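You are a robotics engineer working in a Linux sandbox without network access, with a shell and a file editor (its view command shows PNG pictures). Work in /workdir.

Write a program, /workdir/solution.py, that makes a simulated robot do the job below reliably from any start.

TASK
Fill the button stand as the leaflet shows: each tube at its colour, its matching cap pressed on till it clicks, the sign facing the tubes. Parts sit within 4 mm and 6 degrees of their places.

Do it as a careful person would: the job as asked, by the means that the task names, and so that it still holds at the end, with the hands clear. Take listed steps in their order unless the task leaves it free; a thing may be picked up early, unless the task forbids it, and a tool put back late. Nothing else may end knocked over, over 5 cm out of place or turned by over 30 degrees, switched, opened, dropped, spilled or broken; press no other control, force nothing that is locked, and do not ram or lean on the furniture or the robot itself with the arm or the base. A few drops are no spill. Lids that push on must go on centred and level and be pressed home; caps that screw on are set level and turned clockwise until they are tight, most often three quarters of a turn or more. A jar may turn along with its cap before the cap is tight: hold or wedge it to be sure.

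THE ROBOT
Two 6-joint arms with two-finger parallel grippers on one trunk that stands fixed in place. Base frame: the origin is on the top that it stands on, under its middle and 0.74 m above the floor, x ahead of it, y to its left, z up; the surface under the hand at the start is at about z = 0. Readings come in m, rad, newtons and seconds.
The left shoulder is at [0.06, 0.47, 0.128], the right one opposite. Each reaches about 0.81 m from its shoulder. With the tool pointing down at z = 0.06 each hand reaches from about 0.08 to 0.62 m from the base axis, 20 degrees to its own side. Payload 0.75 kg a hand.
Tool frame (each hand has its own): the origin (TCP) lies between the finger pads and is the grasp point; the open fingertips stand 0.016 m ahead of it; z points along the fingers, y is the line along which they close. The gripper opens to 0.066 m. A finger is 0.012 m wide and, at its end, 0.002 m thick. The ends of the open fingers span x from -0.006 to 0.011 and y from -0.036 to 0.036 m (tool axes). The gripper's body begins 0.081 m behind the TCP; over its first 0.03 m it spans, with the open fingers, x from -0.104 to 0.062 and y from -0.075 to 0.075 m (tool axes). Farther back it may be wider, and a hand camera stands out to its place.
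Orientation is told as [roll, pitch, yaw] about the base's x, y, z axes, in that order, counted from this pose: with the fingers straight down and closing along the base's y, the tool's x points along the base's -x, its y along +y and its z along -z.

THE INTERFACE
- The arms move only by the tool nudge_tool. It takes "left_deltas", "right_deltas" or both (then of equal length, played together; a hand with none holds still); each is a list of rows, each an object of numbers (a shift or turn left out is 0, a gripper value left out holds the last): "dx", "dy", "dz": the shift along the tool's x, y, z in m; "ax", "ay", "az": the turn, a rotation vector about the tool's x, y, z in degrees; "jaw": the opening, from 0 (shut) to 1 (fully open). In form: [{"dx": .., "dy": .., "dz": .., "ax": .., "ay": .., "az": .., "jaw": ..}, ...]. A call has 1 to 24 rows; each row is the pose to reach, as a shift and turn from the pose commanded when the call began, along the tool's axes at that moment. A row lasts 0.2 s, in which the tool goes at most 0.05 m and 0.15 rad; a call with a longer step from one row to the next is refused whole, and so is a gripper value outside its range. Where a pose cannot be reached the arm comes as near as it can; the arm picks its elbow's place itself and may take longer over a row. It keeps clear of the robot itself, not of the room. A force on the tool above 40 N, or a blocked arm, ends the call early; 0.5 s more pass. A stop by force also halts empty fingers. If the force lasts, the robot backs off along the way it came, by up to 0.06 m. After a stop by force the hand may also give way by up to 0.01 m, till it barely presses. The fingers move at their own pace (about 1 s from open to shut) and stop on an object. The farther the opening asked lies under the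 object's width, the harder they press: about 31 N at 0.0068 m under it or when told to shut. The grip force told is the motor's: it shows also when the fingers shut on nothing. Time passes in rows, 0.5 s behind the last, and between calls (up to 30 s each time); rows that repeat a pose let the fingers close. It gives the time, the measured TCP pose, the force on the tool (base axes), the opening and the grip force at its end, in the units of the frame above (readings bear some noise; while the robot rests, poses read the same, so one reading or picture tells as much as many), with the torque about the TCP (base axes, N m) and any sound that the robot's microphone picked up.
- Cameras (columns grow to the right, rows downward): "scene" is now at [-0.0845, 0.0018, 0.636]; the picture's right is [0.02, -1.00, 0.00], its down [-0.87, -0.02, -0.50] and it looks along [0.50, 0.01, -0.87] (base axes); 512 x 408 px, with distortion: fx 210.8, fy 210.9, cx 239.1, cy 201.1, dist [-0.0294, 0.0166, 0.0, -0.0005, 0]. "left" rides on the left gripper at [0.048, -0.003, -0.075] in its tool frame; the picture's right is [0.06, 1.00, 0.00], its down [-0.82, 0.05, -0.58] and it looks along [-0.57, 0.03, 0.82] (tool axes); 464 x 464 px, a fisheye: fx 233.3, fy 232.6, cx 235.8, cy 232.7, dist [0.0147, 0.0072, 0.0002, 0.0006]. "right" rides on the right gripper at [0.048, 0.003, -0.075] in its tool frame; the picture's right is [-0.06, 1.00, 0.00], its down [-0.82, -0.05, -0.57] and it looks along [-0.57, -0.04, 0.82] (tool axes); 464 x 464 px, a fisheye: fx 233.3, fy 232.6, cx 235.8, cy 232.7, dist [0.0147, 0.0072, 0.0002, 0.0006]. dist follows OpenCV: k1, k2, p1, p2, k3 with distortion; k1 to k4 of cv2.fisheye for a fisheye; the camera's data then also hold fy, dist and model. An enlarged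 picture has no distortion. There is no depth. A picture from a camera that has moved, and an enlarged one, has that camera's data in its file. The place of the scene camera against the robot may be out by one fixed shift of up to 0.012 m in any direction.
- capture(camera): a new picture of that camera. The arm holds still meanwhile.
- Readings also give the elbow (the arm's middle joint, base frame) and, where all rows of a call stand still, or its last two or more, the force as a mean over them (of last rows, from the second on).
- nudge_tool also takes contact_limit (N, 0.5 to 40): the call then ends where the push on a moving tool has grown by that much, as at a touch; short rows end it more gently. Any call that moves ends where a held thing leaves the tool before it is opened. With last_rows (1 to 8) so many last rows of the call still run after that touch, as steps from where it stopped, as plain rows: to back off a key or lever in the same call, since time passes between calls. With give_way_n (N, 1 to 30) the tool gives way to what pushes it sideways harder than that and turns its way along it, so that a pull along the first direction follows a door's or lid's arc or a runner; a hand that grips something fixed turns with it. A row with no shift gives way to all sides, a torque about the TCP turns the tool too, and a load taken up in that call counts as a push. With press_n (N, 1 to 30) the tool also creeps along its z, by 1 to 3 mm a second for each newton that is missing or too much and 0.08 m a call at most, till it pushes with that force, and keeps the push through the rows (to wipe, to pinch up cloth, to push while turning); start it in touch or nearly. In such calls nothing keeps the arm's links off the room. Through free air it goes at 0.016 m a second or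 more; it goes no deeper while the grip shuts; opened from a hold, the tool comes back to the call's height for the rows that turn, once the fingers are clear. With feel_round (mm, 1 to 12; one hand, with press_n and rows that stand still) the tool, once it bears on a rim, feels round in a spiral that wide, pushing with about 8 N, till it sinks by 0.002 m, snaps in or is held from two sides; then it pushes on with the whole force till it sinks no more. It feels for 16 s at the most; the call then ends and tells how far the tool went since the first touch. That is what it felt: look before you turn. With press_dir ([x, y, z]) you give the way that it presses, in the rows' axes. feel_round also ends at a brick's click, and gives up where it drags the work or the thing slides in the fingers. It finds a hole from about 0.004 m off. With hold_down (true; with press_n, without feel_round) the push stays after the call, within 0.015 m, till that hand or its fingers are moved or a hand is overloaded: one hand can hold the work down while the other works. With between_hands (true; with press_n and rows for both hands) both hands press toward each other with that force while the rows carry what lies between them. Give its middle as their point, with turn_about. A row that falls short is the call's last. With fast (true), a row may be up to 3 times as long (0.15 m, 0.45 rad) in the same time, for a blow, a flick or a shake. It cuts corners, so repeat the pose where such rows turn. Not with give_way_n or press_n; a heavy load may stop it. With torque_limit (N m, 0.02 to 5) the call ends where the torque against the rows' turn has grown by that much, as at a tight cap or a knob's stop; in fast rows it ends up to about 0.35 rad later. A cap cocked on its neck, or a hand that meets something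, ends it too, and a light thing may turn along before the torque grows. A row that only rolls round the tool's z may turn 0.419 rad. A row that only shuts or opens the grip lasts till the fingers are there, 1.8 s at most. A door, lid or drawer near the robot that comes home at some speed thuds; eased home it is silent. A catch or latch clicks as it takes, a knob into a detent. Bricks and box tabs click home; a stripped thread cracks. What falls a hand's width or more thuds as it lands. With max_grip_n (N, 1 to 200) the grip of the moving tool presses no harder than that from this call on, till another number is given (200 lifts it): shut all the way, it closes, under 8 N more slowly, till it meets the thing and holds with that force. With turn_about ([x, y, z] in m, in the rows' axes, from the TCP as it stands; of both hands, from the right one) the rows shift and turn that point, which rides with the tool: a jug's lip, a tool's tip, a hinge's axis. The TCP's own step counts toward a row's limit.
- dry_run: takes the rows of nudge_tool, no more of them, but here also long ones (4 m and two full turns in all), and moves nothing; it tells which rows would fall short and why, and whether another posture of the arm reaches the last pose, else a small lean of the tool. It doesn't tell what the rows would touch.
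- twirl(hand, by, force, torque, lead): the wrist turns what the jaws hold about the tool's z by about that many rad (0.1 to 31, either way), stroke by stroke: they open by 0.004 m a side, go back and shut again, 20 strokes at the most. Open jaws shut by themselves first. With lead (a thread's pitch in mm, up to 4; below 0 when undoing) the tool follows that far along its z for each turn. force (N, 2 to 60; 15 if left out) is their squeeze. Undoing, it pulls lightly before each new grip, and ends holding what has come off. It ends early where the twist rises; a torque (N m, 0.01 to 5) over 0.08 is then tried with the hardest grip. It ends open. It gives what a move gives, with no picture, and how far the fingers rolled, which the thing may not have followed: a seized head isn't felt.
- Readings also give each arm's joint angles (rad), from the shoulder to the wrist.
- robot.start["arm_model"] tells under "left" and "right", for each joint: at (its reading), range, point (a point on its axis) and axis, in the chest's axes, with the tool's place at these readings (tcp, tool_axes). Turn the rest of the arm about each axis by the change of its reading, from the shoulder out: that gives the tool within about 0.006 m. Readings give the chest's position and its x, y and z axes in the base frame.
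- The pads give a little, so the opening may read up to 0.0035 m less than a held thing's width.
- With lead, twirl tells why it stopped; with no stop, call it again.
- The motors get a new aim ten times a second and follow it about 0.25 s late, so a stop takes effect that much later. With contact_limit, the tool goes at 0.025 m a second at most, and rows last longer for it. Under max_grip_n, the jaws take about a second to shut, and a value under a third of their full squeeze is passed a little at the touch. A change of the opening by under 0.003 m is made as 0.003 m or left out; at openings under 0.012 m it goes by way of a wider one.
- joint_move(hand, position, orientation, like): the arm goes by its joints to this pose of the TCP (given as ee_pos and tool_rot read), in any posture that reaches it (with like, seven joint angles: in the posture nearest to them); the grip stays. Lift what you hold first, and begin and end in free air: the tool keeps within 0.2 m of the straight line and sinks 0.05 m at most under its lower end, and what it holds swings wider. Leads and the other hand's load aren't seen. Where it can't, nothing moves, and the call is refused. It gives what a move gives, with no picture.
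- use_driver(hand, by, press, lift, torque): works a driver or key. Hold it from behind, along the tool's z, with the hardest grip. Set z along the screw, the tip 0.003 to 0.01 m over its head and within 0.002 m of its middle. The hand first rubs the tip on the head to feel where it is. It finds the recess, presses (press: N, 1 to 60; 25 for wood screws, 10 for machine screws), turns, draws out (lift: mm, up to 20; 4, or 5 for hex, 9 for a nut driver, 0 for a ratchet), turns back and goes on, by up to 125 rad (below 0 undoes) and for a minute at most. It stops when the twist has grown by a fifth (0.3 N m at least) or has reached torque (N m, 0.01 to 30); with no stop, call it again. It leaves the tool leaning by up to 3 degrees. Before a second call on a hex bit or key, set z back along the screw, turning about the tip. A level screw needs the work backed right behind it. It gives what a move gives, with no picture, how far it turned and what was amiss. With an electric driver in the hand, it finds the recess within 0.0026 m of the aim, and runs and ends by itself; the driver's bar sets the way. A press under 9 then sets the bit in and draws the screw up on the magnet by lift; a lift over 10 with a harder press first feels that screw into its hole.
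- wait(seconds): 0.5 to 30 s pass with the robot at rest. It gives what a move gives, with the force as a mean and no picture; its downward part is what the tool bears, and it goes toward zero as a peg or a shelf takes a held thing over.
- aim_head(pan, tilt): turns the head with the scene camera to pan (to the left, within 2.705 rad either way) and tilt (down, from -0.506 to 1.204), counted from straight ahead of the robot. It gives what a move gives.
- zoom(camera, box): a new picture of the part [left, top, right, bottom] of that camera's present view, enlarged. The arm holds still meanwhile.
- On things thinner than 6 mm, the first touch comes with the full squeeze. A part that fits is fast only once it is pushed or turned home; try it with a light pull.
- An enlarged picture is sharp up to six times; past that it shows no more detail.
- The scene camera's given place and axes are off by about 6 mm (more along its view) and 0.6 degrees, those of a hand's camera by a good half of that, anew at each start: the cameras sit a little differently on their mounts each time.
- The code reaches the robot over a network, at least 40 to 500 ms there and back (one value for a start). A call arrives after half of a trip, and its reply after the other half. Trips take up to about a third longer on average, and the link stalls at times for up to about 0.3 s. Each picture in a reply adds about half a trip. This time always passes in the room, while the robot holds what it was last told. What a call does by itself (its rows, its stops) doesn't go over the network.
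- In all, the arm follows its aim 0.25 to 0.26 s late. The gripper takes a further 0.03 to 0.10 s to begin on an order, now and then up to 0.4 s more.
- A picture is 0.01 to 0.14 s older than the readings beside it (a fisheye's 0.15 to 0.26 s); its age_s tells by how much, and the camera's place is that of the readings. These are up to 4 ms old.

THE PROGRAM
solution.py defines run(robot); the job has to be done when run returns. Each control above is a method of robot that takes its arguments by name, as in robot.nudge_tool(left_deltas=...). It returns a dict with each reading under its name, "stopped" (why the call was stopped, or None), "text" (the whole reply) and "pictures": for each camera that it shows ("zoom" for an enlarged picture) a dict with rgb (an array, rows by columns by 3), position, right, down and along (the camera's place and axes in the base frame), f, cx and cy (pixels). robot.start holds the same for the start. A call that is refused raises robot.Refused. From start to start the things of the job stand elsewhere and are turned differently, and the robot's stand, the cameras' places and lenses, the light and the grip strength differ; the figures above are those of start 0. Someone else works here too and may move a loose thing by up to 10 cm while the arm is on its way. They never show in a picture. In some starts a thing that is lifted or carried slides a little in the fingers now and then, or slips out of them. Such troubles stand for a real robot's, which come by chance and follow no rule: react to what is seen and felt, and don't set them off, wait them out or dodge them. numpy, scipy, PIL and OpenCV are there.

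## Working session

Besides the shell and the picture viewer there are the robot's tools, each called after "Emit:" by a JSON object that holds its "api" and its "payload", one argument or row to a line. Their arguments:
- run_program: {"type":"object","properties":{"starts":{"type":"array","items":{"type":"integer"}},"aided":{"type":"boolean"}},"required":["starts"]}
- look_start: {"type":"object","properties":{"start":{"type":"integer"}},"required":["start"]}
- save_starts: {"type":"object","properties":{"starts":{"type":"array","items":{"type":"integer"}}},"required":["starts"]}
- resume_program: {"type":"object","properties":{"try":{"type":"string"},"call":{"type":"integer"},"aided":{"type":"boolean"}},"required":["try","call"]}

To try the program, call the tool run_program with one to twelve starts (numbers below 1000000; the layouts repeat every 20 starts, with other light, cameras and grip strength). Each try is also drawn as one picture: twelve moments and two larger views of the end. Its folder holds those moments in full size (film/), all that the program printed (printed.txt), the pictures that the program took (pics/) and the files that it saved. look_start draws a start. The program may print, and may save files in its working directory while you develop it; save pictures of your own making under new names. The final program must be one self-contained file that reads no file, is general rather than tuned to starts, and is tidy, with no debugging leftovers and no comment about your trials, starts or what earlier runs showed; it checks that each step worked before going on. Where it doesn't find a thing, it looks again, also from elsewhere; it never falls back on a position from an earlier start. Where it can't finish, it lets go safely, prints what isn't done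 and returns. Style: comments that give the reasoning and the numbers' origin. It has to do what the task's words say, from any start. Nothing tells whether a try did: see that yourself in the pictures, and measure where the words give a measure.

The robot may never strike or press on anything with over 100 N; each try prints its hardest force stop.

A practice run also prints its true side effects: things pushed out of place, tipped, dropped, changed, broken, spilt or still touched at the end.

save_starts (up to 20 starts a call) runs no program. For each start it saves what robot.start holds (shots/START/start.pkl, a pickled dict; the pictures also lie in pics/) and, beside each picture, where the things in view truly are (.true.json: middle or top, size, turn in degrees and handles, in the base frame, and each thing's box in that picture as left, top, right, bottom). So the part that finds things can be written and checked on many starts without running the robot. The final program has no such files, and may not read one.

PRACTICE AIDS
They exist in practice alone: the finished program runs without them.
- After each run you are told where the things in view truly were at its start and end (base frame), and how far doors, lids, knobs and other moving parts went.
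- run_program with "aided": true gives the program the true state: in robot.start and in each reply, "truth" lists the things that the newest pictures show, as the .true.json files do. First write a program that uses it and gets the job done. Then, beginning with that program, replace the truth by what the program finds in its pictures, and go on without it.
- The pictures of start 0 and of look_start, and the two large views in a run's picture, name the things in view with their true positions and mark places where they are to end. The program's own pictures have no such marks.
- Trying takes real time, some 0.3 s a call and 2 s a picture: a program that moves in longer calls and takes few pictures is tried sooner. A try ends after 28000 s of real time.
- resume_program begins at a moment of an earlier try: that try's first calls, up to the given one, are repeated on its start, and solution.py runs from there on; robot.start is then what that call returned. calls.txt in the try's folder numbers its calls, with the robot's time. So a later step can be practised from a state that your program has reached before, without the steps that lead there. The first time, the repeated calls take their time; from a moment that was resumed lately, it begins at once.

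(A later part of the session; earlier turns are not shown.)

View /workdir/view/a.png

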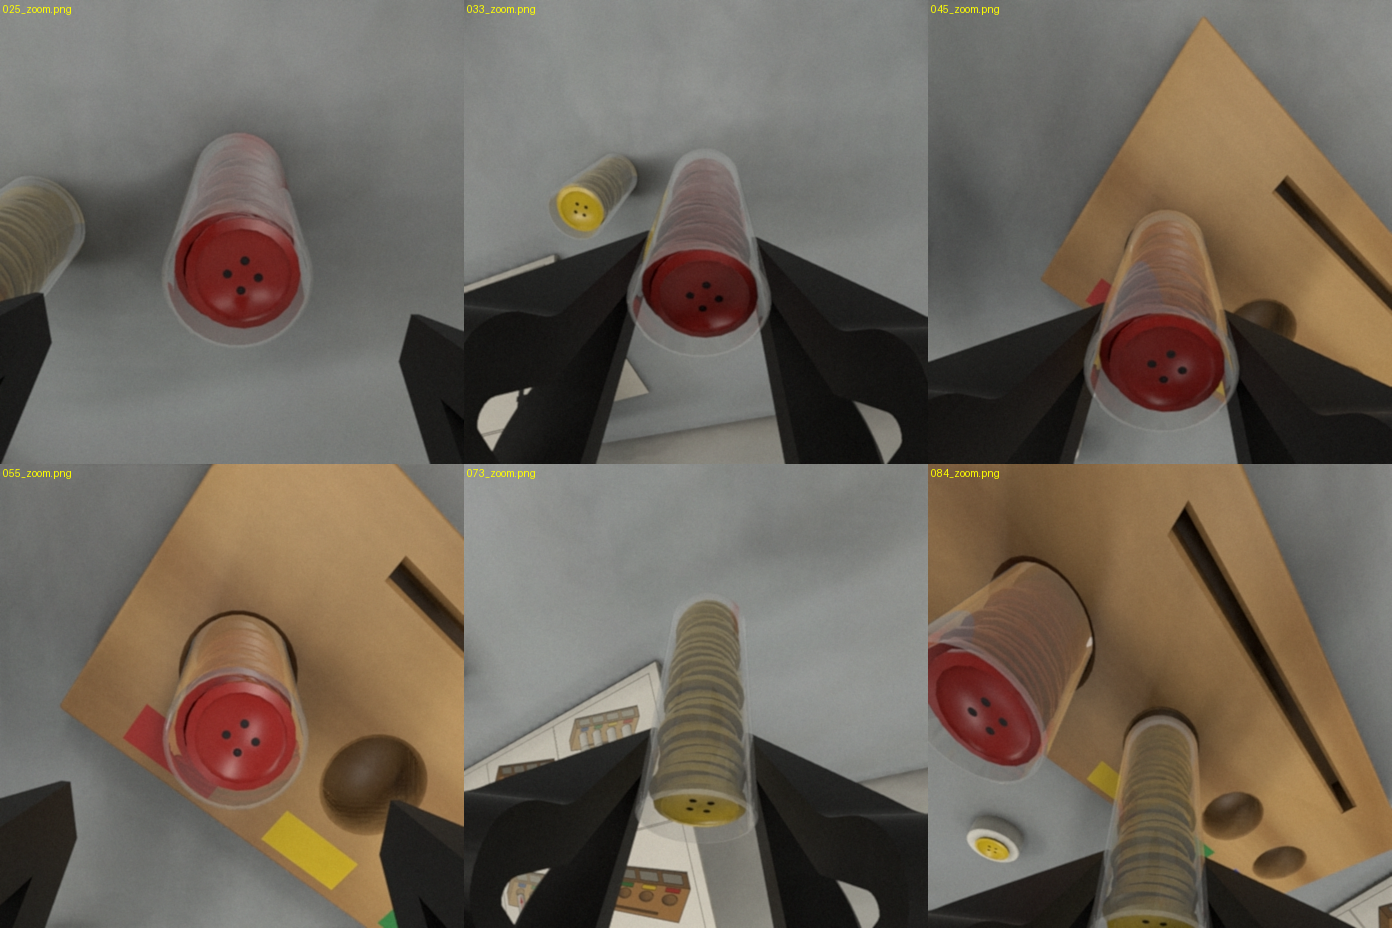

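View /workdir/view/b.png

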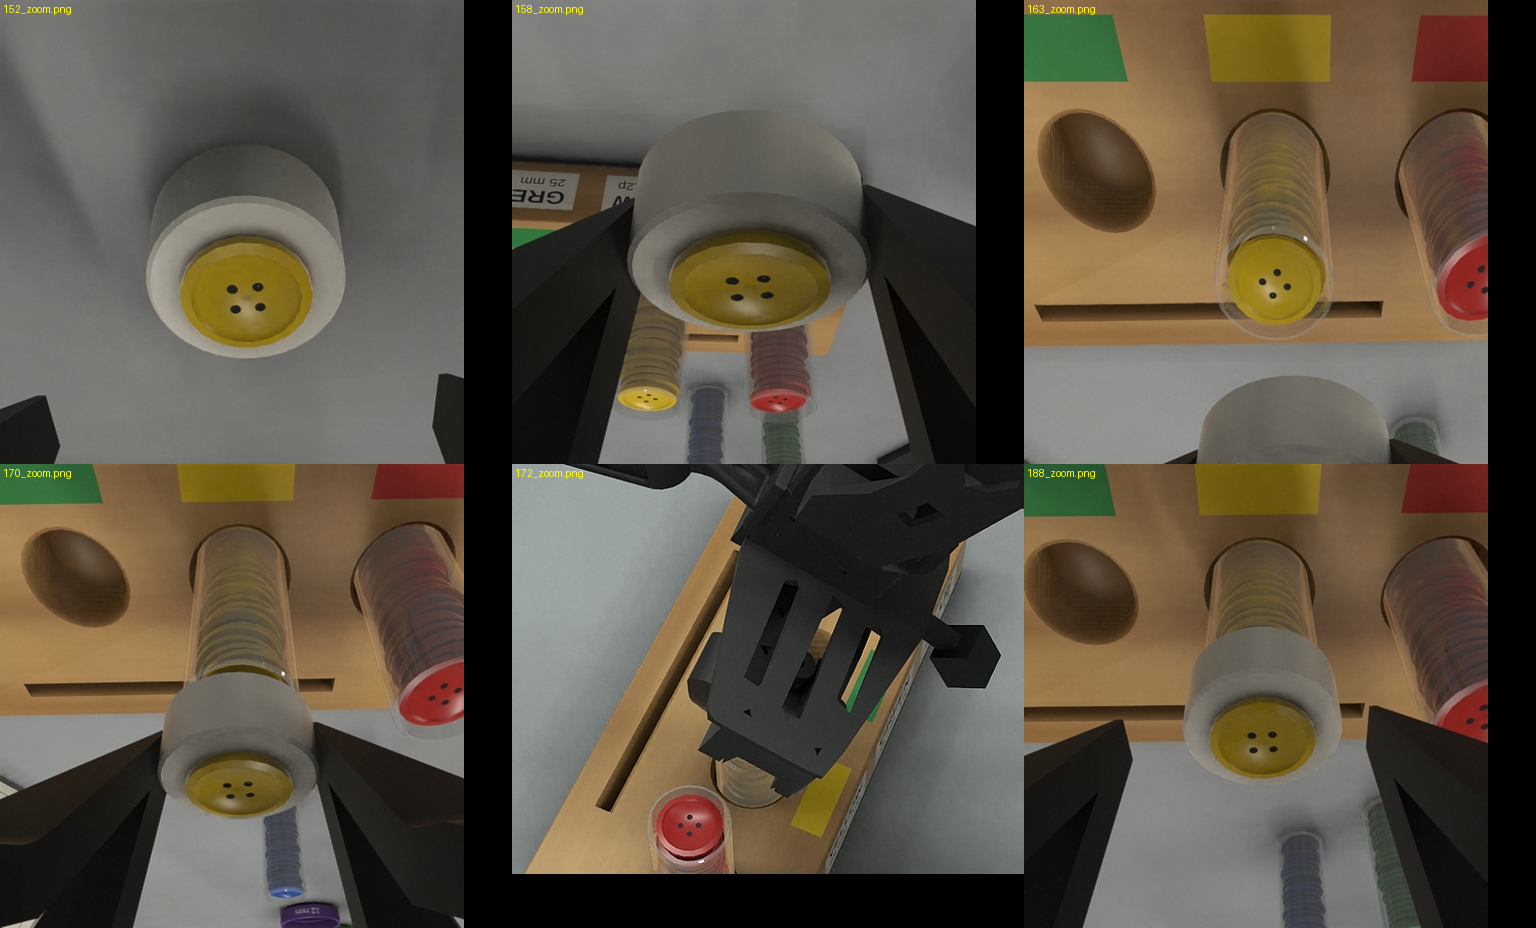

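```bash
cd /workdir; ls; ls src dev runs; cat src/p1_base.py src/p2_fit.py
```

```text
dev
pics
runs
shots
solution.py
src
start0
view
dev:
cal.pkl
common.py
e1.py
e2.py
e3.py
e4.py
explib.py
geo.py
kin.py
m1.py
m2.py
m3.py
m4.py
m5.py
m6.py
m7.py
m8.py
mont.py
rec.py

runs:
002_start1
003_start11
004_start11
005_start0
005_start1
005_start2
005_start3
005_start4
005_start5
005_start6
005_start7
005_start8
005_start9
006_start2
007_start2

src:
p1_base.py
p2_fit.py
p3_arm.py
import cv2
import numpy as np
from scipy.ndimage import map_coordinates
from scipy.spatial.transform import Rotation

COLOURS = ("red", "yellow", "green", "blue")
X, Y, Z = np.eye(3)


def unit(v):
    return v / np.maximum(np.linalg.norm(v, axis=-1, keepdims=True), 1e-12)


def turn(axis, angle):
    return Rotation.from_rotvec(np.asarray(axis, float) * angle).as_matrix()


def pose(position=(0, 0, 0), axes=None):
    T = np.eye(4)
    T[:3, 3] = position
    if axes is not None:
        T[:3, :3] = axes
    return T


def twist(v):
    """The pose(s) given by a shift v[..., :3] and a rotation vector v[..., 3:]."""
    v = np.asarray(v, float)
    T = np.zeros(v.shape[:-1] + (4, 4))
    T[..., :3, :3] = Rotation.from_rotvec(v[..., 3:]).as_matrix()
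    T[..., :3, 3] = v[..., :3]
    T[..., 3, 3] = 1
    return T


def untwist(T):
    return np.r_[T[:3, 3], Rotation.from_matrix(T[:3, :3]).as_rotvec()]


inv = np.linalg.inv


def apply(T, points):
    points = np.asarray(points, float)
    shift = T[..., :3, 3] if points.ndim == 1 else T[..., None, :3, 3]
    return points @ np.swapaxes(T[..., :3, :3], -1, -2) + shift


RED, YELLOW, GREEN, BLUE, WOOD, SHADE, BLACK, BOARD, GREY = range(9)
TINT = np.array([[1.23, 0.44, 0.41], [1.46, 1.27, 0.38], [0.44, 0.93, 0.53], [0.40, 0.66, 1.16], [1.22, 0.95, 0.64]])


def classify(rgb):
    h, s, v = np.moveaxis(cv2.cvtColor(rgb, cv2.COLOR_RGB2HSV), -1, 0)
    labels = np.full(h.shape, GREY, np.uint8)
    labels[v < 0.36] = BLACK
    woody = (h > 16) & (h <= 42) & (s > 0.24)
    labels[woody & (v > 0.16)] = SHADE
    labels[woody & (v > 0.72)] = WOOD
    labels[(h > 125) & (h < 190) & (s > 0.25) & (v > 0.1) & (v <= 0.48)] = BOARD
    labels[((h < 13) | (h > 345)) & (s > 0.42) & (v > 0.5)] = RED
    labels[(h > 42) & (h < 68) & (s > 0.45) & (v > 0.7)] = YELLOW
    labels[(h > 105) & (h < 155) & (s > 0.32) & (v > 0.48)] = GREEN
    labels[(h > 205) & (h < 238) & (s > 0.42) & (v > 0.5)] = BLUE
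    return labels


class Picture:
    """A camera picture with its lens model; T is the camera's pose in the base frame."""

    def __init__(self, data, white=None):
        axes = np.array([data["right"], data["down"], data["along"]], float).T
        self.T = pose(data["position"], Rotation.from_matrix(axes).as_matrix())
        self.f = np.array([data["f"], data.get("fy", data["f"])])
        self.c = np.array([data["cx"], data["cy"]])
        self.fisheye = data.get("model") == "fisheye"
        self.k = np.array(data.get("dist", np.zeros(5)), float)
        raw = np.asarray(data["rgb"], np.float32)
        self.size = np.array(raw.shape[1::-1])
        self.white = self.table_colour(raw) if white is None else white
        self.rgb = cv2.GaussianBlur(raw / self.white.astype(np.float32), (0, 0), 0.7)
        self.labels = classify(self.rgb)

    @staticmethod
    def table_colour(raw):
        px = raw[::3, ::3].reshape(-1, 3)
        top = px.max(1)
        grey = px[(top > 60) & (top - px.min(1) < 0.22 * top)]
        return np.median(grey, axis=0) if len(grey) > 200 else np.full(3, 140.0)

    def pixels(self, q):
        """Where points given in the camera's own frame show in the picture."""
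        k = self.k
        if self.fisheye:
            r = np.maximum(np.hypot(q[..., 0], q[..., 1]), 1e-9)
            t = np.arctan2(r, q[..., 2])
            bent = t * (1 + k[0] * t**2 + k[1] * t**4 + k[2] * t**6 + k[3] * t**8)
            return q[..., :2] * (bent / r)[..., None] * self.f + self.c
        depth = np.maximum(q[..., 2], 1e-4)
        x, y = q[..., 0] / depth, q[..., 1] / depth
        r2 = x * x + y * y
        gain = 1 + k[0] * r2 + k[1] * r2**2 + k[4] * r2**3
        return np.stack([x * gain + 2 * k[2] * x * y + k[3] * (r2 + 2 * x * x),
                         y * gain + 2 * k[3] * x * y + k[2] * (r2 + 2 * y * y)], -1) * self.f + self.c

    def rays(self, uv):
        """Unit rays through pixels, in the camera's own frame (the lens model, inverted by iteration)."""
        uv = np.asarray(uv, float)
        p = (uv - self.c) / self.f
        for _ in range(8):
            if self.fisheye:
                t = np.maximum(np.linalg.norm(p, axis=-1, keepdims=True), 1e-9)
                ray = np.concatenate([p / t * np.sin(t), np.cos(t)], -1)
            else:
                ray = unit(np.concatenate([p, np.ones_like(p[..., :1])], -1))
            p = p + (uv - self.pixels(ray)) / self.f
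        return ray

    def project(self, points):
        return self.pixels(apply(inv(self.T), points))

    def on_plane(self, uv, z):
        d = self.rays(uv) @ self.T[:3, :3].T
        return self.T[:3, 3] + d * ((z - self.T[2, 3]) / np.minimum(d[..., 2:], -1e-3))

    def shows(self, uv, margin=2):
        return np.all((uv >= margin) & (uv <= self.size - 1 - margin), axis=-1)

    def sample(self, uv):
        at = [uv[..., 1], uv[..., 0]]
        return np.stack([map_coordinates(self.rgb[..., c], at, order=1, mode="nearest") for c in range(3)], -1)

    def label_at(self, uv):
        """The label of each pixel; BLACK, which says nothing, outside the picture."""
        u, v = np.moveaxis(np.clip(np.rint(uv), 0, self.size - 1).astype(int), -1, 0)
        return np.where(self.shows(uv, 0), self.labels[v, u], BLACK)

def label_set(*labels):
    return np.isin(np.arange(9), labels)


ANY = label_set(*range(9))
LUMA = np.ones(3) / np.sqrt(3)


class Edges:
    """Points on a thing's visible edges, in its own frame.

    Each has the edge's direction, the way out of the face that it bounds, the colour step
    expected across it (inside minus outside), and the labels allowed on its two sides.
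    """

    def __init__(self):
        self.parts = []

    def add(self, points, along, outward, step, inside=ANY, outside=ANY):
        n = len(points)
        self.parts.append([np.broadcast_to(a, (n, np.shape(a)[-1]))
                           for a in (points, along, outward, unit(step), inside, outside)])

    def line(self, a, b, outward, spacing, *looks):
        a, b = np.array(a, float), np.array(b, float)
        n = max(2, int(np.linalg.norm(b - a) / spacing))
        self.add(a + (b - a) * ((np.arange(n) + 1.0) / (n + 1))[:, None], unit(b - a), outward, *looks)

    def rectangle(self, centre, half, spacing, *looks):
        for out, along, depth, length in ((X, Y, *half), (-X, Y, *half), (Y, X, *half[::-1]), (-Y, X, *half[::-1])):
            middle = centre + out * depth
            self.line(middle - along * length, middle + along * length, out, spacing, *looks)

    def arc(self, centre, radius, angles, *looks):
        out = np.stack([np.cos(angles), np.sin(angles), 0 * angles], -1)
        self.add(centre + radius * out, np.cross(Z, out), out, *looks)

    def arrays(self):
        return [np.concatenate(column) for column in zip(*self.parts)]


def around(n):
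    return np.arange(n) * 2 * np.pi / n


def match_edges(pic, T, edges, reach, hidden=None):
    points, along, outward, step, inside, outside = edges.arrays()
    q = apply(T, points)
    uv = pic.pixels(q)
    tangent = unit(pic.pixels(apply(T, points + 1e-4 * along)) - uv)
    normal = tangent[:, ::-1] * [1, -1]
    normal *= np.sign(np.sum((pic.pixels(apply(T, points + 1e-4 * outward)) - uv) * normal, 1))[:, None]
    offsets = np.arange(-reach - 1.5, reach + 1.6, 0.5)
    grid = uv[:, None] + offsets[:, None] * normal[:, None]
    profile = np.mean([np.einsum("nkc,nc->nk", pic.sample(grid + s * tangent[:, None]), step)
                       for s in (-1.2, 0, 1.2)], 0)
    drop = profile[:, :-4] - profile[:, 4:]
    offsets, grid = offsets[2:-2], grid[:, 2:-2]
    rows = np.arange(len(uv))[:, None]
    allowed = (inside[rows, pic.label_at(grid - 2.5 * normal[:, None])]
               & outside[rows, pic.label_at(grid + 2.5 * normal[:, None])])
    peak = np.zeros_like(allowed)
    peak[:, 1:-1] = (drop[:, 1:-1] >= drop[:, :-2]) & (drop[:, 1:-1] > drop[:, 2:])
    merit = np.where(allowed & peak, drop * np.exp(-0.5 * (offsets / reach) ** 2), 0)
    best = np.clip(merit.argmax(1), 1, len(offsets) - 2)
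    a, b, c = (drop[rows[:, 0], best + k] for k in (-1, 0, 1))
    shift = offsets[best] + 0.25 * (a - c) / np.minimum(a - 2 * b + c, -1e-6)
    seen = pic.shows(uv, 4) & (q[:, 2] > 0.01)
    if hidden is not None:
        seen &= ~hidden(q)
    found = seen & (merit.max(1) > 0.04)
    return points[found], (uv + shift[:, None] * normal)[found], normal[found], seen.sum()


class Fit:
    """Fits unknowns x (prior: zero, with the given spread) so that models' edges lie on the pictures' edges.

    Each view is (picture, edges_of, place, hidden): place(x) is the model's pose in the camera's frame, edges_of(eye)
    gives the edges that show from the eye's position in the model's frame.
    """

    def __init__(self, views, spread, start=None, reaches=(6, 4, 2.5, 2)):
        spread = np.asarray(spread, float)
        prior = np.diag(spread**-2.0) if spread.ndim == 1 else inv(spread)
        x = np.zeros(len(prior)) if start is None else np.array(start, float)
        for reach in reaches:
            matches = [match_edges(pic, place(x), edges_of(inv(place(x))[:3, 3]), reach, hidden)
                       for pic, edges_of, place, hidden in views]

            def misses(x):
                return np.concatenate([np.sum((view[0].pixels(apply(view[2](x), points)) - uv) * normal, 1)
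                                       for view, (points, uv, normal, _) in zip(views, matches)])

            for scale in (0.6, 0.4, 0.3):
                r = misses(x)
                J = np.stack([(misses(x + 1e-6 * e) - r) / 1e-6 for e in np.eye(len(x))], 1)
                weight = 1 / (1 + (r / (scale * reach)) ** 2) ** 2
                information = J.T @ (J * weight[:, None]) + prior
                x = x - np.linalg.solve(information, J.T @ (weight * r) + prior @ x)
        r = misses(x)
        self.x, self.cov = x, inv(information)
        self.hits = int(np.sum(np.abs(r) < 1))
        self.share = self.hits / max(1, sum(m[3] for m in matches))
        self.rms = float(np.sqrt(np.mean(r[np.abs(r) < 1] ** 2))) if self.hits else 1.0
        self.matches = matches


def search(merit, cov, rounds=7, n=500):
    """Coarse alignment: draws poses from the prior, then again and again round the best of them."""
    rng = np.random.default_rng(0)
    prior, mean, spread = inv(cov), np.zeros(len(cov)), 2 * cov
    for k in range(rounds):
        x = rng.multivariate_normal(mean, spread, 4 * n if k == 0 else n)
        x[0] = mean
        best = x[np.argsort(0.5 * np.einsum("ni,ij,nj->n", x, prior, x) - merit(x))[:n // 12]]
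        mean, spread = best[:8].mean(0), 1.2 * np.cov(best.T)
    return best[0]


# The stand's frame lies in the middle of its top, x along the row of holes, y toward the slot.
STAND_HALF, STAND_TOP = np.array([0.125, 0.055]), 0.040
HOLES = np.array([[x, -0.012, 0] for x in (-0.087, -0.029, 0.029, 0.087)])
HOLE_RADIUS = 0.018
MARKS, MARK_HALF = HOLES * X - 0.043 * Y, np.array([0.017, 0.007])
SLOT, SLOT_HALF = 0.039 * Y, np.array([0.071, 0.0035])


def stand_edges(colours):
    def edges_of(eye):
        edges, wood = Edges(), label_set(WOOD)
        for hole, mark, colour in zip(HOLES, MARKS, colours):
            edges.arc(hole, HOLE_RADIUS, around(32), -LUMA, label_set(SHADE, WOOD), wood)
            edges.rectangle(mark, MARK_HALF, 0.003, TINT[colour] - TINT[WOOD], label_set(colour), wood)
        edges.rectangle(SLOT, SLOT_HALF, 0.004, -LUMA, label_set(SHADE, BLACK), wood)
        for out, along, depth, length in ((X, Y, *STAND_HALF), (-X, Y, *STAND_HALF),
                                          (Y, X, *STAND_HALF[::-1]), (-Y, X, *STAND_HALF[::-1])):
            if eye @ out < depth - 0.005:
                edges.line(out * depth - along * length, out * depth + along * length, out, 0.005,
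                           np.array([1.0, 0, -1]), wood, label_set(GREY))
        return edges
    return edges_of


def stand_merit(pic, T, colours=None):
    """How well the picture's labels agree with the stand at the pose(s) T in the camera's frame."""
    def agree(points, gains):
        table = np.zeros(9)
        table[list(gains)] = list(gains.values())
        return table[pic.label_at(pic.pixels(apply(T, np.reshape(points, (-1, 3)))))].sum(-1)

    cross = np.array([[0, 0, 0], X, -X, Y, -Y])
    wood = [[x, y, 0] for x in np.linspace(-0.116, 0.116, 9) for y in (0.018, 0.05)]
    wood += [[x, y, 0] for x in np.linspace(-0.116, 0.116, 5) for y in (-0.012, -0.046)]
    beyond = [[x, y, 0] for x in np.linspace(-0.11, 0.11, 5) for y in (-0.066, 0.066)]
    beyond += [[x, y, 0] for x in (-0.137, 0.137) for y in (-0.04, 0, 0.04)]
    merit = agree(wood, {WOOD: 1, SHADE: 0.2, GREY: -1.5}) + agree(beyond, {WOOD: -0.7})
    merit = merit + agree(HOLES[:, None] + 0.011 * cross, {SHADE: 1, WOOD: -0.3, GREY: -0.5})
    merit = merit + agree(SLOT + np.linspace(-0.06, 0.06, 5)[:, None] * X, {SHADE: 0.5, GREY: -0.5})
    for k, mark in enumerate(MARKS):
        gains = dict.fromkeys(range(4) if colours is None else [colours[k]], 2)
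        merit = merit + agree(mark + cross * [0.012, 0.004, 0], {**gains, GREY: -0.5})
    return merit


def finger_edges(eye=None):
    """The outline of the fully open fingertips as the hand's camera sees it, in the tool frame."""
    edges, looks = Edges(), (-LUMA, label_set(BLACK), ~label_set(BLACK, BOARD))
    for side in (-1, 1):
        near, far = np.array([0.0093, 0.0336 * side, 0.016]), np.array([-0.0011, 0.0336 * side, 0.016])
        edges.line(near, far, Z, 0.001, *looks)
        edges.line(far, far + [-0.0043, 0, -0.025], -X, 0.001, *looks)
        edges.line(near, near + [0.0043, 0.0135 * side, -0.025], X, 0.001, *looks)
    return edges


def finger_merit(pic, T):
    points, _, outward = finger_edges().arrays()[:3]
    inside, outside = (pic.label_at(pic.pixels(apply(T, points + s * outward))) == BLACK for s in (-0.002, 0.002))
    return 0.3 * (inside.sum(-1) - outside.sum(-1))
```

```bash
cd /workdir; cat src/p3_arm.py dev/common.py dev/rec.py dev/e4.py dev/mont.py; nproc; free -g
```

```text
# Link lengths and the upper arm's offset angle, from robot.start["arm_model"].
UPPER, BEND, FORE, HAND = 0.306, 0.1974, 0.300, 0.1997
DOWN = np.diag([-1.0, 1.0, -1.0])
FLANGE = turn(Y, np.pi / 2)
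OPENING = 0.066


def attitude(heading, tilt=0.0):
    """Tool axes with the fingers down, leaning out by tilt toward heading, and closing across that heading."""
    return turn(Z, heading) @ turn(Y, -tilt) @ DOWN


def shifted(T, by):
    return pose(by) @ T


def forward(shoulder, q):
    """The tool's pose at the joint angles q, and each joint's place and axis."""
    R = turn(Z, q[0])
    elbow = shoulder + UPPER * R @ turn(Y, q[1] + BEND) @ Z
    joints = [(shoulder, Z), (shoulder, R @ Y), (elbow, R @ Y)]
    R = R @ turn(Y, q[1] + q[2] - np.pi / 2)
    wrist = elbow + FORE * R @ X
    for axis, angle in zip((X, Y, X), q[3:]):
        joints.append((wrist, R @ axis))
        R = R @ turn(axis, angle)
    return pose(wrist + HAND * R @ X, R @ FLANGE), joints


def backward(shoulder, T):
    """Joint angles for the tool's pose, with the elbow up and the wrist bent downward."""
    w = T[:3, 3] - HAND * T[:3, 2] - shoulder
    d = np.clip(np.linalg.norm(w), 0.05, UPPER + FORE - 1e-5)
    heading, rise = np.arctan2(w[1], w[0]), np.arctan2(w[2], np.hypot(w[0], w[1]))
    lift = np.pi / 2 - rise - np.arccos((UPPER**2 + d * d - FORE**2) / (2 * UPPER * d)) - BEND
    slope = np.arccos((FORE**2 + d * d - UPPER**2) / (2 * FORE * d)) - rise
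    M = (turn(Z, heading) @ turn(Y, slope)).T @ T[:3, :3] @ FLANGE.T
    return np.array([heading, lift, slope + np.pi / 2 - lift, np.arctan2(M[1, 0], -M[2, 0]),
                     np.arccos(np.clip(M[0, 0], -1, 1)), np.arctan2(M[0, 1], M[0, 2])])


def between(A, B, share):
    """The pose at that share of the straight way from A to B."""
    step = untwist(inv(A) @ B)
    return A @ twist(step * share)


class Link:
    """The robot's controls, and the newest readings of any reply."""

    def __init__(self, robot):
        self.robot, self.state = robot, dict(robot.start)

    def call(self, name, **arguments):
        reply = getattr(self.robot, name)(**arguments)
        self.state.update(reply)
        return reply

    def picture(self, camera, box=None, white=None):
        if box is None:
            return Picture(self.call("capture", camera=camera)["pictures"][camera])
        return Picture(self.call("zoom", camera=camera, box=[int(round(v)) for v in box])["pictures"]["zoom"], white)


class Arm:
    """One arm, with a running estimate of where its hand truly is."""

    LOCAL = np.diag(np.array([0.0015] * 3 + [0.007] * 3) ** 2)

    def __init__(self, link, name):
        self.link, self.name = link, name
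        start = link.robot.start
        self.shoulder = np.add(start["chest position"], start["arm_model"][name]["point"][1])
        self.bias = np.zeros(14)
        self.cov = np.diag(np.r_[[0.015] * 3, [0.04] * 3, [0.008] * 2, np.sqrt(np.diag(self.LOCAL))] ** 2)
        self.mount = inv(self.reading) @ Picture(start["pictures"][name]).T
        self.white = None

    def value(self, key):
        return np.array(self.link.state[f"{self.name}_{key}"])

    @property
    def reading(self):
        return pose(self.value("ee_pos"), Rotation.from_euler("xyz", self.value("tool_rot")).as_matrix() @ DOWN)

    def true(self, reading):
        q = backward(self.shoulder, reading)
        bend = inv(forward(self.shoulder, q)[0]) @ forward(self.shoulder, q + self.bias[:6])[0]
        return shifted(reading @ bend @ twist(self.bias[8:]), [*self.bias[6:8], 0])

    def to_read(self, T):
        """The reading at which the hand is truly at T."""
        reading = T
        for _ in range(4):
            reading = reading @ inv(self.true(reading)) @ T
        return reading

    @property
    def tool(self):
        return self.true(self.reading)

    def sensitivity(self):
        """How the tool's pose, along its own axes, depends on the estimated errors."""
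        T, joints = forward(self.shoulder, backward(self.shoulder, self.reading) + self.bias[:6])
        R = T[:3, :3]
        J = np.array([np.r_[np.cross(axis, T[:3, 3] - point) @ R, axis @ R] for point, axis in joints]).T
        return np.hstack([J, np.vstack([R.T[:, :2], np.zeros((3, 2))]), np.eye(6)])

    @property
    def doubt(self):
        H = self.sensitivity()
        return H @ self.cov @ H.T

    def learn(self, x, cov):
        """Takes in a picture's finding that the tool is off by the twist x, with that covariance."""
        before = self.doubt
        gain = self.cov @ self.sensitivity().T @ inv(before)
        self.bias = self.bias + gain @ x
        self.cov = self.cov - gain @ (before - cov) @ gain.T

    def look(self, box=None):
        pic = self.link.picture(self.name, box, self.white)
        pic.T, self.white = self.tool @ self.mount, pic.white
        return pic

    def send(self, path, jaw=None, **options):
        """Runs the rows that lead through the readings in path, counted from where the hand stands."""
        first = base = self.reading
        for k in range(0, len(path), 24):
            rows = []
            for T in path[k:k + 24]:
                v = untwist(inv(base) @ T) * np.repeat([1, 180 / np.pi], 3)
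                rows.append(dict(zip(("dx", "dy", "dz", "ax", "ay", "az"), v.tolist())))
                if jaw is not None:
                    rows[-1]["jaw"] = float(np.clip(jaw / OPENING, 0, 1))
            reply = self.link.call("nudge_tool", **{f"{self.name}_deltas": rows}, **options)
            base = T
            if reply["stopped"]:
                break
        way = untwist(inv(first) @ self.reading)
        keep = np.exp(-(np.linalg.norm(way[:3]) + 0.2 * np.linalg.norm(way[3:])) / 0.15)
        fade = np.r_[np.ones(8), np.full(6, keep)]
        self.bias, self.cov = self.bias * fade, self.cov * np.outer(fade, fade)
        self.cov[8:, 8:] += (1 - keep**2) * self.LOCAL
        return reply

    def move(self, *poses, step=0.03, jaw=None, **options):
        """Goes through the true poses on straight lines, by at most step (m) a row, easing in and out."""
        knots = [self.reading] + [self.to_read(T) for T in poses]
        ways = [untwist(inv(A) @ B) for A, B in zip(knots, knots[1:])]
        marks = np.cumsum([0] + [max(np.linalg.norm(w[:3]) / step, np.linalg.norm(w[3:]) / min(0.12, 6 * step), 1e-6)
                                 for w in ways])
        n = int(np.ceil(marks[-1])) + (2 if marks[-1] > 2 else 0)
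        pace = np.minimum(1, (0.5 + np.minimum(np.arange(n), np.arange(n)[::-1])) / 1.5)
        path = []
        for s in np.cumsum(pace) / pace.sum() * marks[-1]:
            k = min(np.searchsorted(marks, s), len(ways)) - 1
            path.append(knots[k] @ twist(ways[k] * (s - marks[k]) / (marks[k + 1] - marks[k])))
        return self.send(path, jaw, **options)

    def grip(self, width, **options):
        return self.send([self.reading], width, **options)

    def calibrate_mount(self, pic):
        spread = np.array([0.003] * 3 + [0.005] * 3)
        place = lambda x: inv(self.mount) @ twist(x)
        start = search(lambda x: finger_merit(pic, place(x)), np.diag(spread**2), n=250)
        fit = Fit([(pic, finger_edges, place, None)], spread, start, (4, 3, 2))
        if fit.share > 0.7:
            self.mount = inv(twist(fit.x)) @ self.mount
        return fit.share > 0.7
import sys,glob,json,pickle,os
sys.path.insert(0,'/workdir/dev')
import numpy as np, cv2
np.set_printoptions(precision=3,suppress=True,linewidth=200)
def load(f):
    p=json.load(open(f[:-4]+'.json')); p['rgb']=cv2.imread(f)[...,::-1].copy(); return p
def source(*names):
    return ''.join(open(f).read()+'\n' for f in sorted(glob.glob('/workdir/src/p*.py')) if not names or os.path.basename(f)[1] in names)
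def picfiles(d): return [f for f in sorted(glob.glob(d+'/pics/*.png')) if not os.path.basename(f).startswith('000')]
def shots(d):
    log=pickle.load(open(d+'/log.pkl','rb'))
    L=[l for l in log if l['name'] in('capture','zoom')]
    fs=picfiles(d); assert len(fs)==len(L),(len(fs),len(L))
    return log,list(zip(fs,L))
def truth0(s):
    T={}
    for c in ['scene','left','right']:
        for t in json.load(open(f'/workdir/shots/{s}/pics/000_{c}.true.json'))['things']: T[t['name']]=t
    return T

import pickle as _pk
np.set_printoptions(precision=2,suppress=True,linewidth=200)
_LOG=[]
_call0=Link.call
def _call(self,name,**kw):
    r=_call0(self,name,**kw)
    _LOG.append(dict(n=len(_LOG)+1,name=name,kw=kw,tag=getattr(self,'tag',''),r={k:v for k,v in r.items() if k!='pictures'},state={k:v for k,v in self.state.items() if k not in('pictures','truth')}))
    return r
Link.call=_call
_look0=Arm.look
def _look(self,*a,**k):
    p=_look0(self,*a,**k); _LOG[-1].update(T=p.T.copy(),tool=self.tool,mount=self.mount.copy(),doubt=self.doubt,white=p.white); return p
Arm.look=_look
_run0=run
def run(robot):
    try: _run0(robot)
    finally: _pk.dump(_LOG,open('log.pkl','wb'))
def extra(r): return ' | '.join(l for l in r['text'].split('\n') if not l.startswith(('left','right','chest','head','clock')))
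def run(robot):
    L=Link(robot); A={h:Arm(L,h) for h in('left','right')}
    T={t['name']:t for t in robot.start['truth']}
    t=T['button stand']; S=pose(np.array(t['centre'])+[0,0,.02],turn(Z,np.radians(t['yaw'])))
    def head(a,p): return np.arctan2(*(np.array(p)-a.shoulder)[1::-1])
    def park(a): a.move(pose([0.28,0.44*np.sign(a.shoulder[1]),0.27],DOWN))
    def fix(a):
        pic=a.look(); T0=a.tool; pl=lambda x: inv(a.mount)@inv(twist(x))@inv(T0)@S
        x=search(lambda x: stand_merit(pic,pl(x),range(4)),a.doubt)
        F=Fit([(pic,stand_edges(range(4)),pl,None)],a.doubt,x); a.learn(F.x,F.cov); print(' fix',F.x*[1e3,1e3,1e3,57,57,57],F.hits); return pic
    def settle(a,G,n=3):
        side=np.cross(Z,unit((G[:3,3]-a.shoulder)*[1,1,0]))
        for k in range(n):
            a.move(shifted(G,0.012*Z+0.008*side),shifted(G,0.010*Z),G,step=0.005)
            e=untwist(a.tool@inv(G)); e[:3]=a.tool[:3,3]-G[:3,3]
            if np.hypot(*e[:2])<0.0007: break
        print(' settle',k,e*[1e3,1e3,1e3,57,57,57])
    def zoom(a,P,r):
        pic=a.look(); uv=pic.project(P); m=r/np.linalg.norm(P-pic.T[:3,3])*233; a.look([*np.maximum(uv-m,0),*np.minimum(uv+m,463)])
    def show(a,r,w): print(w,r['stopped'],extra(r),'z %.1f'%(a.tool[2,3]*1e3),'F',a.value('contact_force'),a.value('opening')*1e3,a.value('grip_force'))
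    def scene(P,m=45):
        pic=L.picture('scene'); uv=pic.project(P); L.picture('scene',[*(uv-[m,.8*m]),*(uv+[m,.8*m])])
    for a in A.values(): park(a)
    for a in A.values():
        p=S[:3,3]+0.16*Z; p=p+0.03*unit((a.shoulder-p)*[1,1,0])
        a.move(pose(p,attitude(head(a,p),0.1))); print(a.calibrate_mount(a.look())); fix(a)
        a.move(pose(p,attitude(head(a,p)+0.7,0.3))); fix(a); park(a)
    for k,c,tilt in ((0,'red',0.0),(1,'yellow',0.4)):
        a=A['left']; p=np.array(T[c+' button tube']['centre'][:2]+[0.068]); G=pose(p,attitude(head(a,p),tilt))@pose([-0.003,0,-0.002])
        a.move(shifted(G,0.11*Z),jaw=0.066); settle(a,shifted(G,0.055*Z)); zoom(a,p,0.05)
        show(a,a.move(G,step=0.005,contact_limit=8),'down'); show(a,a.grip(0),'grip'); a.look()
        show(a,a.move(shifted(G,0.125*Z),step=0.02),'lift'); zoom(a,a.tool[:3,3]-0.02*Z,0.06)
        p=apply(S,HOLES[k])+0.068*Z; G=pose(p,attitude(head(a,p),tilt))@pose([-0.003,0,-0.002])
        a.move(shifted(G,0.08*Z)); fix(a); settle(a,shifted(G,0.012*Z),1); fix(a); settle(a,shifted(G,0.012*Z)); zoom(a,p-0.05*Z,0.07); scene(p-.03*Z)
        show(a,a.move(shifted(G,-0.045*Z),step=0.004,contact_limit=6),'insert'); a.look()
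        show(a,a.grip(0.05),'open'); a.look(); a.move(shifted(G,0.06*Z),step=0.01); zoom(a,p-0.02*Z,0.05); a.move(shifted(G,0.12*Z)); park(a); scene(p-.03*Z)
    for k,c,tilt in ((0,'red',0.0),(1,'yellow',0.4)):
        a=A['right']; p=np.array(T[c+' button cap']['centre'][:2]+[0.009]); G=pose(p,attitude(head(a,p),tilt))@pose([-0.004,0,-0.009])
        a.move(shifted(G,0.17*Z),jaw=0.066); settle(a,shifted(G,0.04*Z)); zoom(a,p,0.04)
        show(a,a.move(G,step=0.005,contact_limit=8),'down'); show(a,a.grip(0),'grip'); a.look()
        show(a,a.move(shifted(G,0.15*Z),step=0.02),'lift'); zoom(a,a.tool[:3,3]-0.009*Z,0.035)
        p=apply(S,HOLES[k])+(0.06+0.009)*Z; G=pose(p,attitude(head(a,p),tilt))@pose([-0.004,0,-0.009])
        a.move(shifted(G,0.05*Z)); fix(a); zoom(a,p-0.01*Z,0.05); settle(a,shifted(G,0.012*Z),1); fix(a); settle(a,shifted(G,0.012*Z)); zoom(a,p,0.05); scene(p)
        show(a,a.move(shifted(G,-0.03*Z),step=0.003,contact_limit=4),'touch'); a.look()
        for F in (5,10,15,20,25,30):
            r=a.send([a.reading]*6,press_n=F,press_dir=(-a.reading[2,:3]).tolist()); show(a,r,'press %d'%F)
            if 'click' in r['text']: break
        a.look(); show(a,a.send([a.reading]*3),'still')
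        show(a,a.grip(0.052),'open'); a.look(); a.move(shifted(G,0.06*Z),step=0.01); zoom(a,p-0.01*Z,0.05); a.move(shifted(G,0.1*Z)); park(a); scene(p-.03*Z)
    print([(t['name'],t['centre'],t['tilt'],t['foot_top_z']) for t in L.state['truth'] if 'red' in t['name'] or 'yellow' in t['name']])
import sys,glob
from PIL import Image, ImageDraw
out=sys.argv[1]; cols=int(sys.argv[2]); fs=[]
for a in sys.argv[3:]: fs+=sorted(glob.glob(a))
ims=[Image.open(f).convert('RGB') for f in fs]
w=max(i.width for i in ims); h=max(i.height for i in ims)
W=Image.new('RGB',(w*cols,h*((len(ims)+cols-1)//cols)))
for k,(i,f) in enumerate(zip(ims,fs)):
    ImageDraw.Draw(i).text((3,3),f.split('/')[-1],fill=(255,255,0)); W.paste(i,(w*(k%cols),h*(k//cols)))
W.save(out)
2
               total        used        free      shared  buff/cache   available
Mem:               3           0           3           0           0           3
Swap:              0           0           0
```

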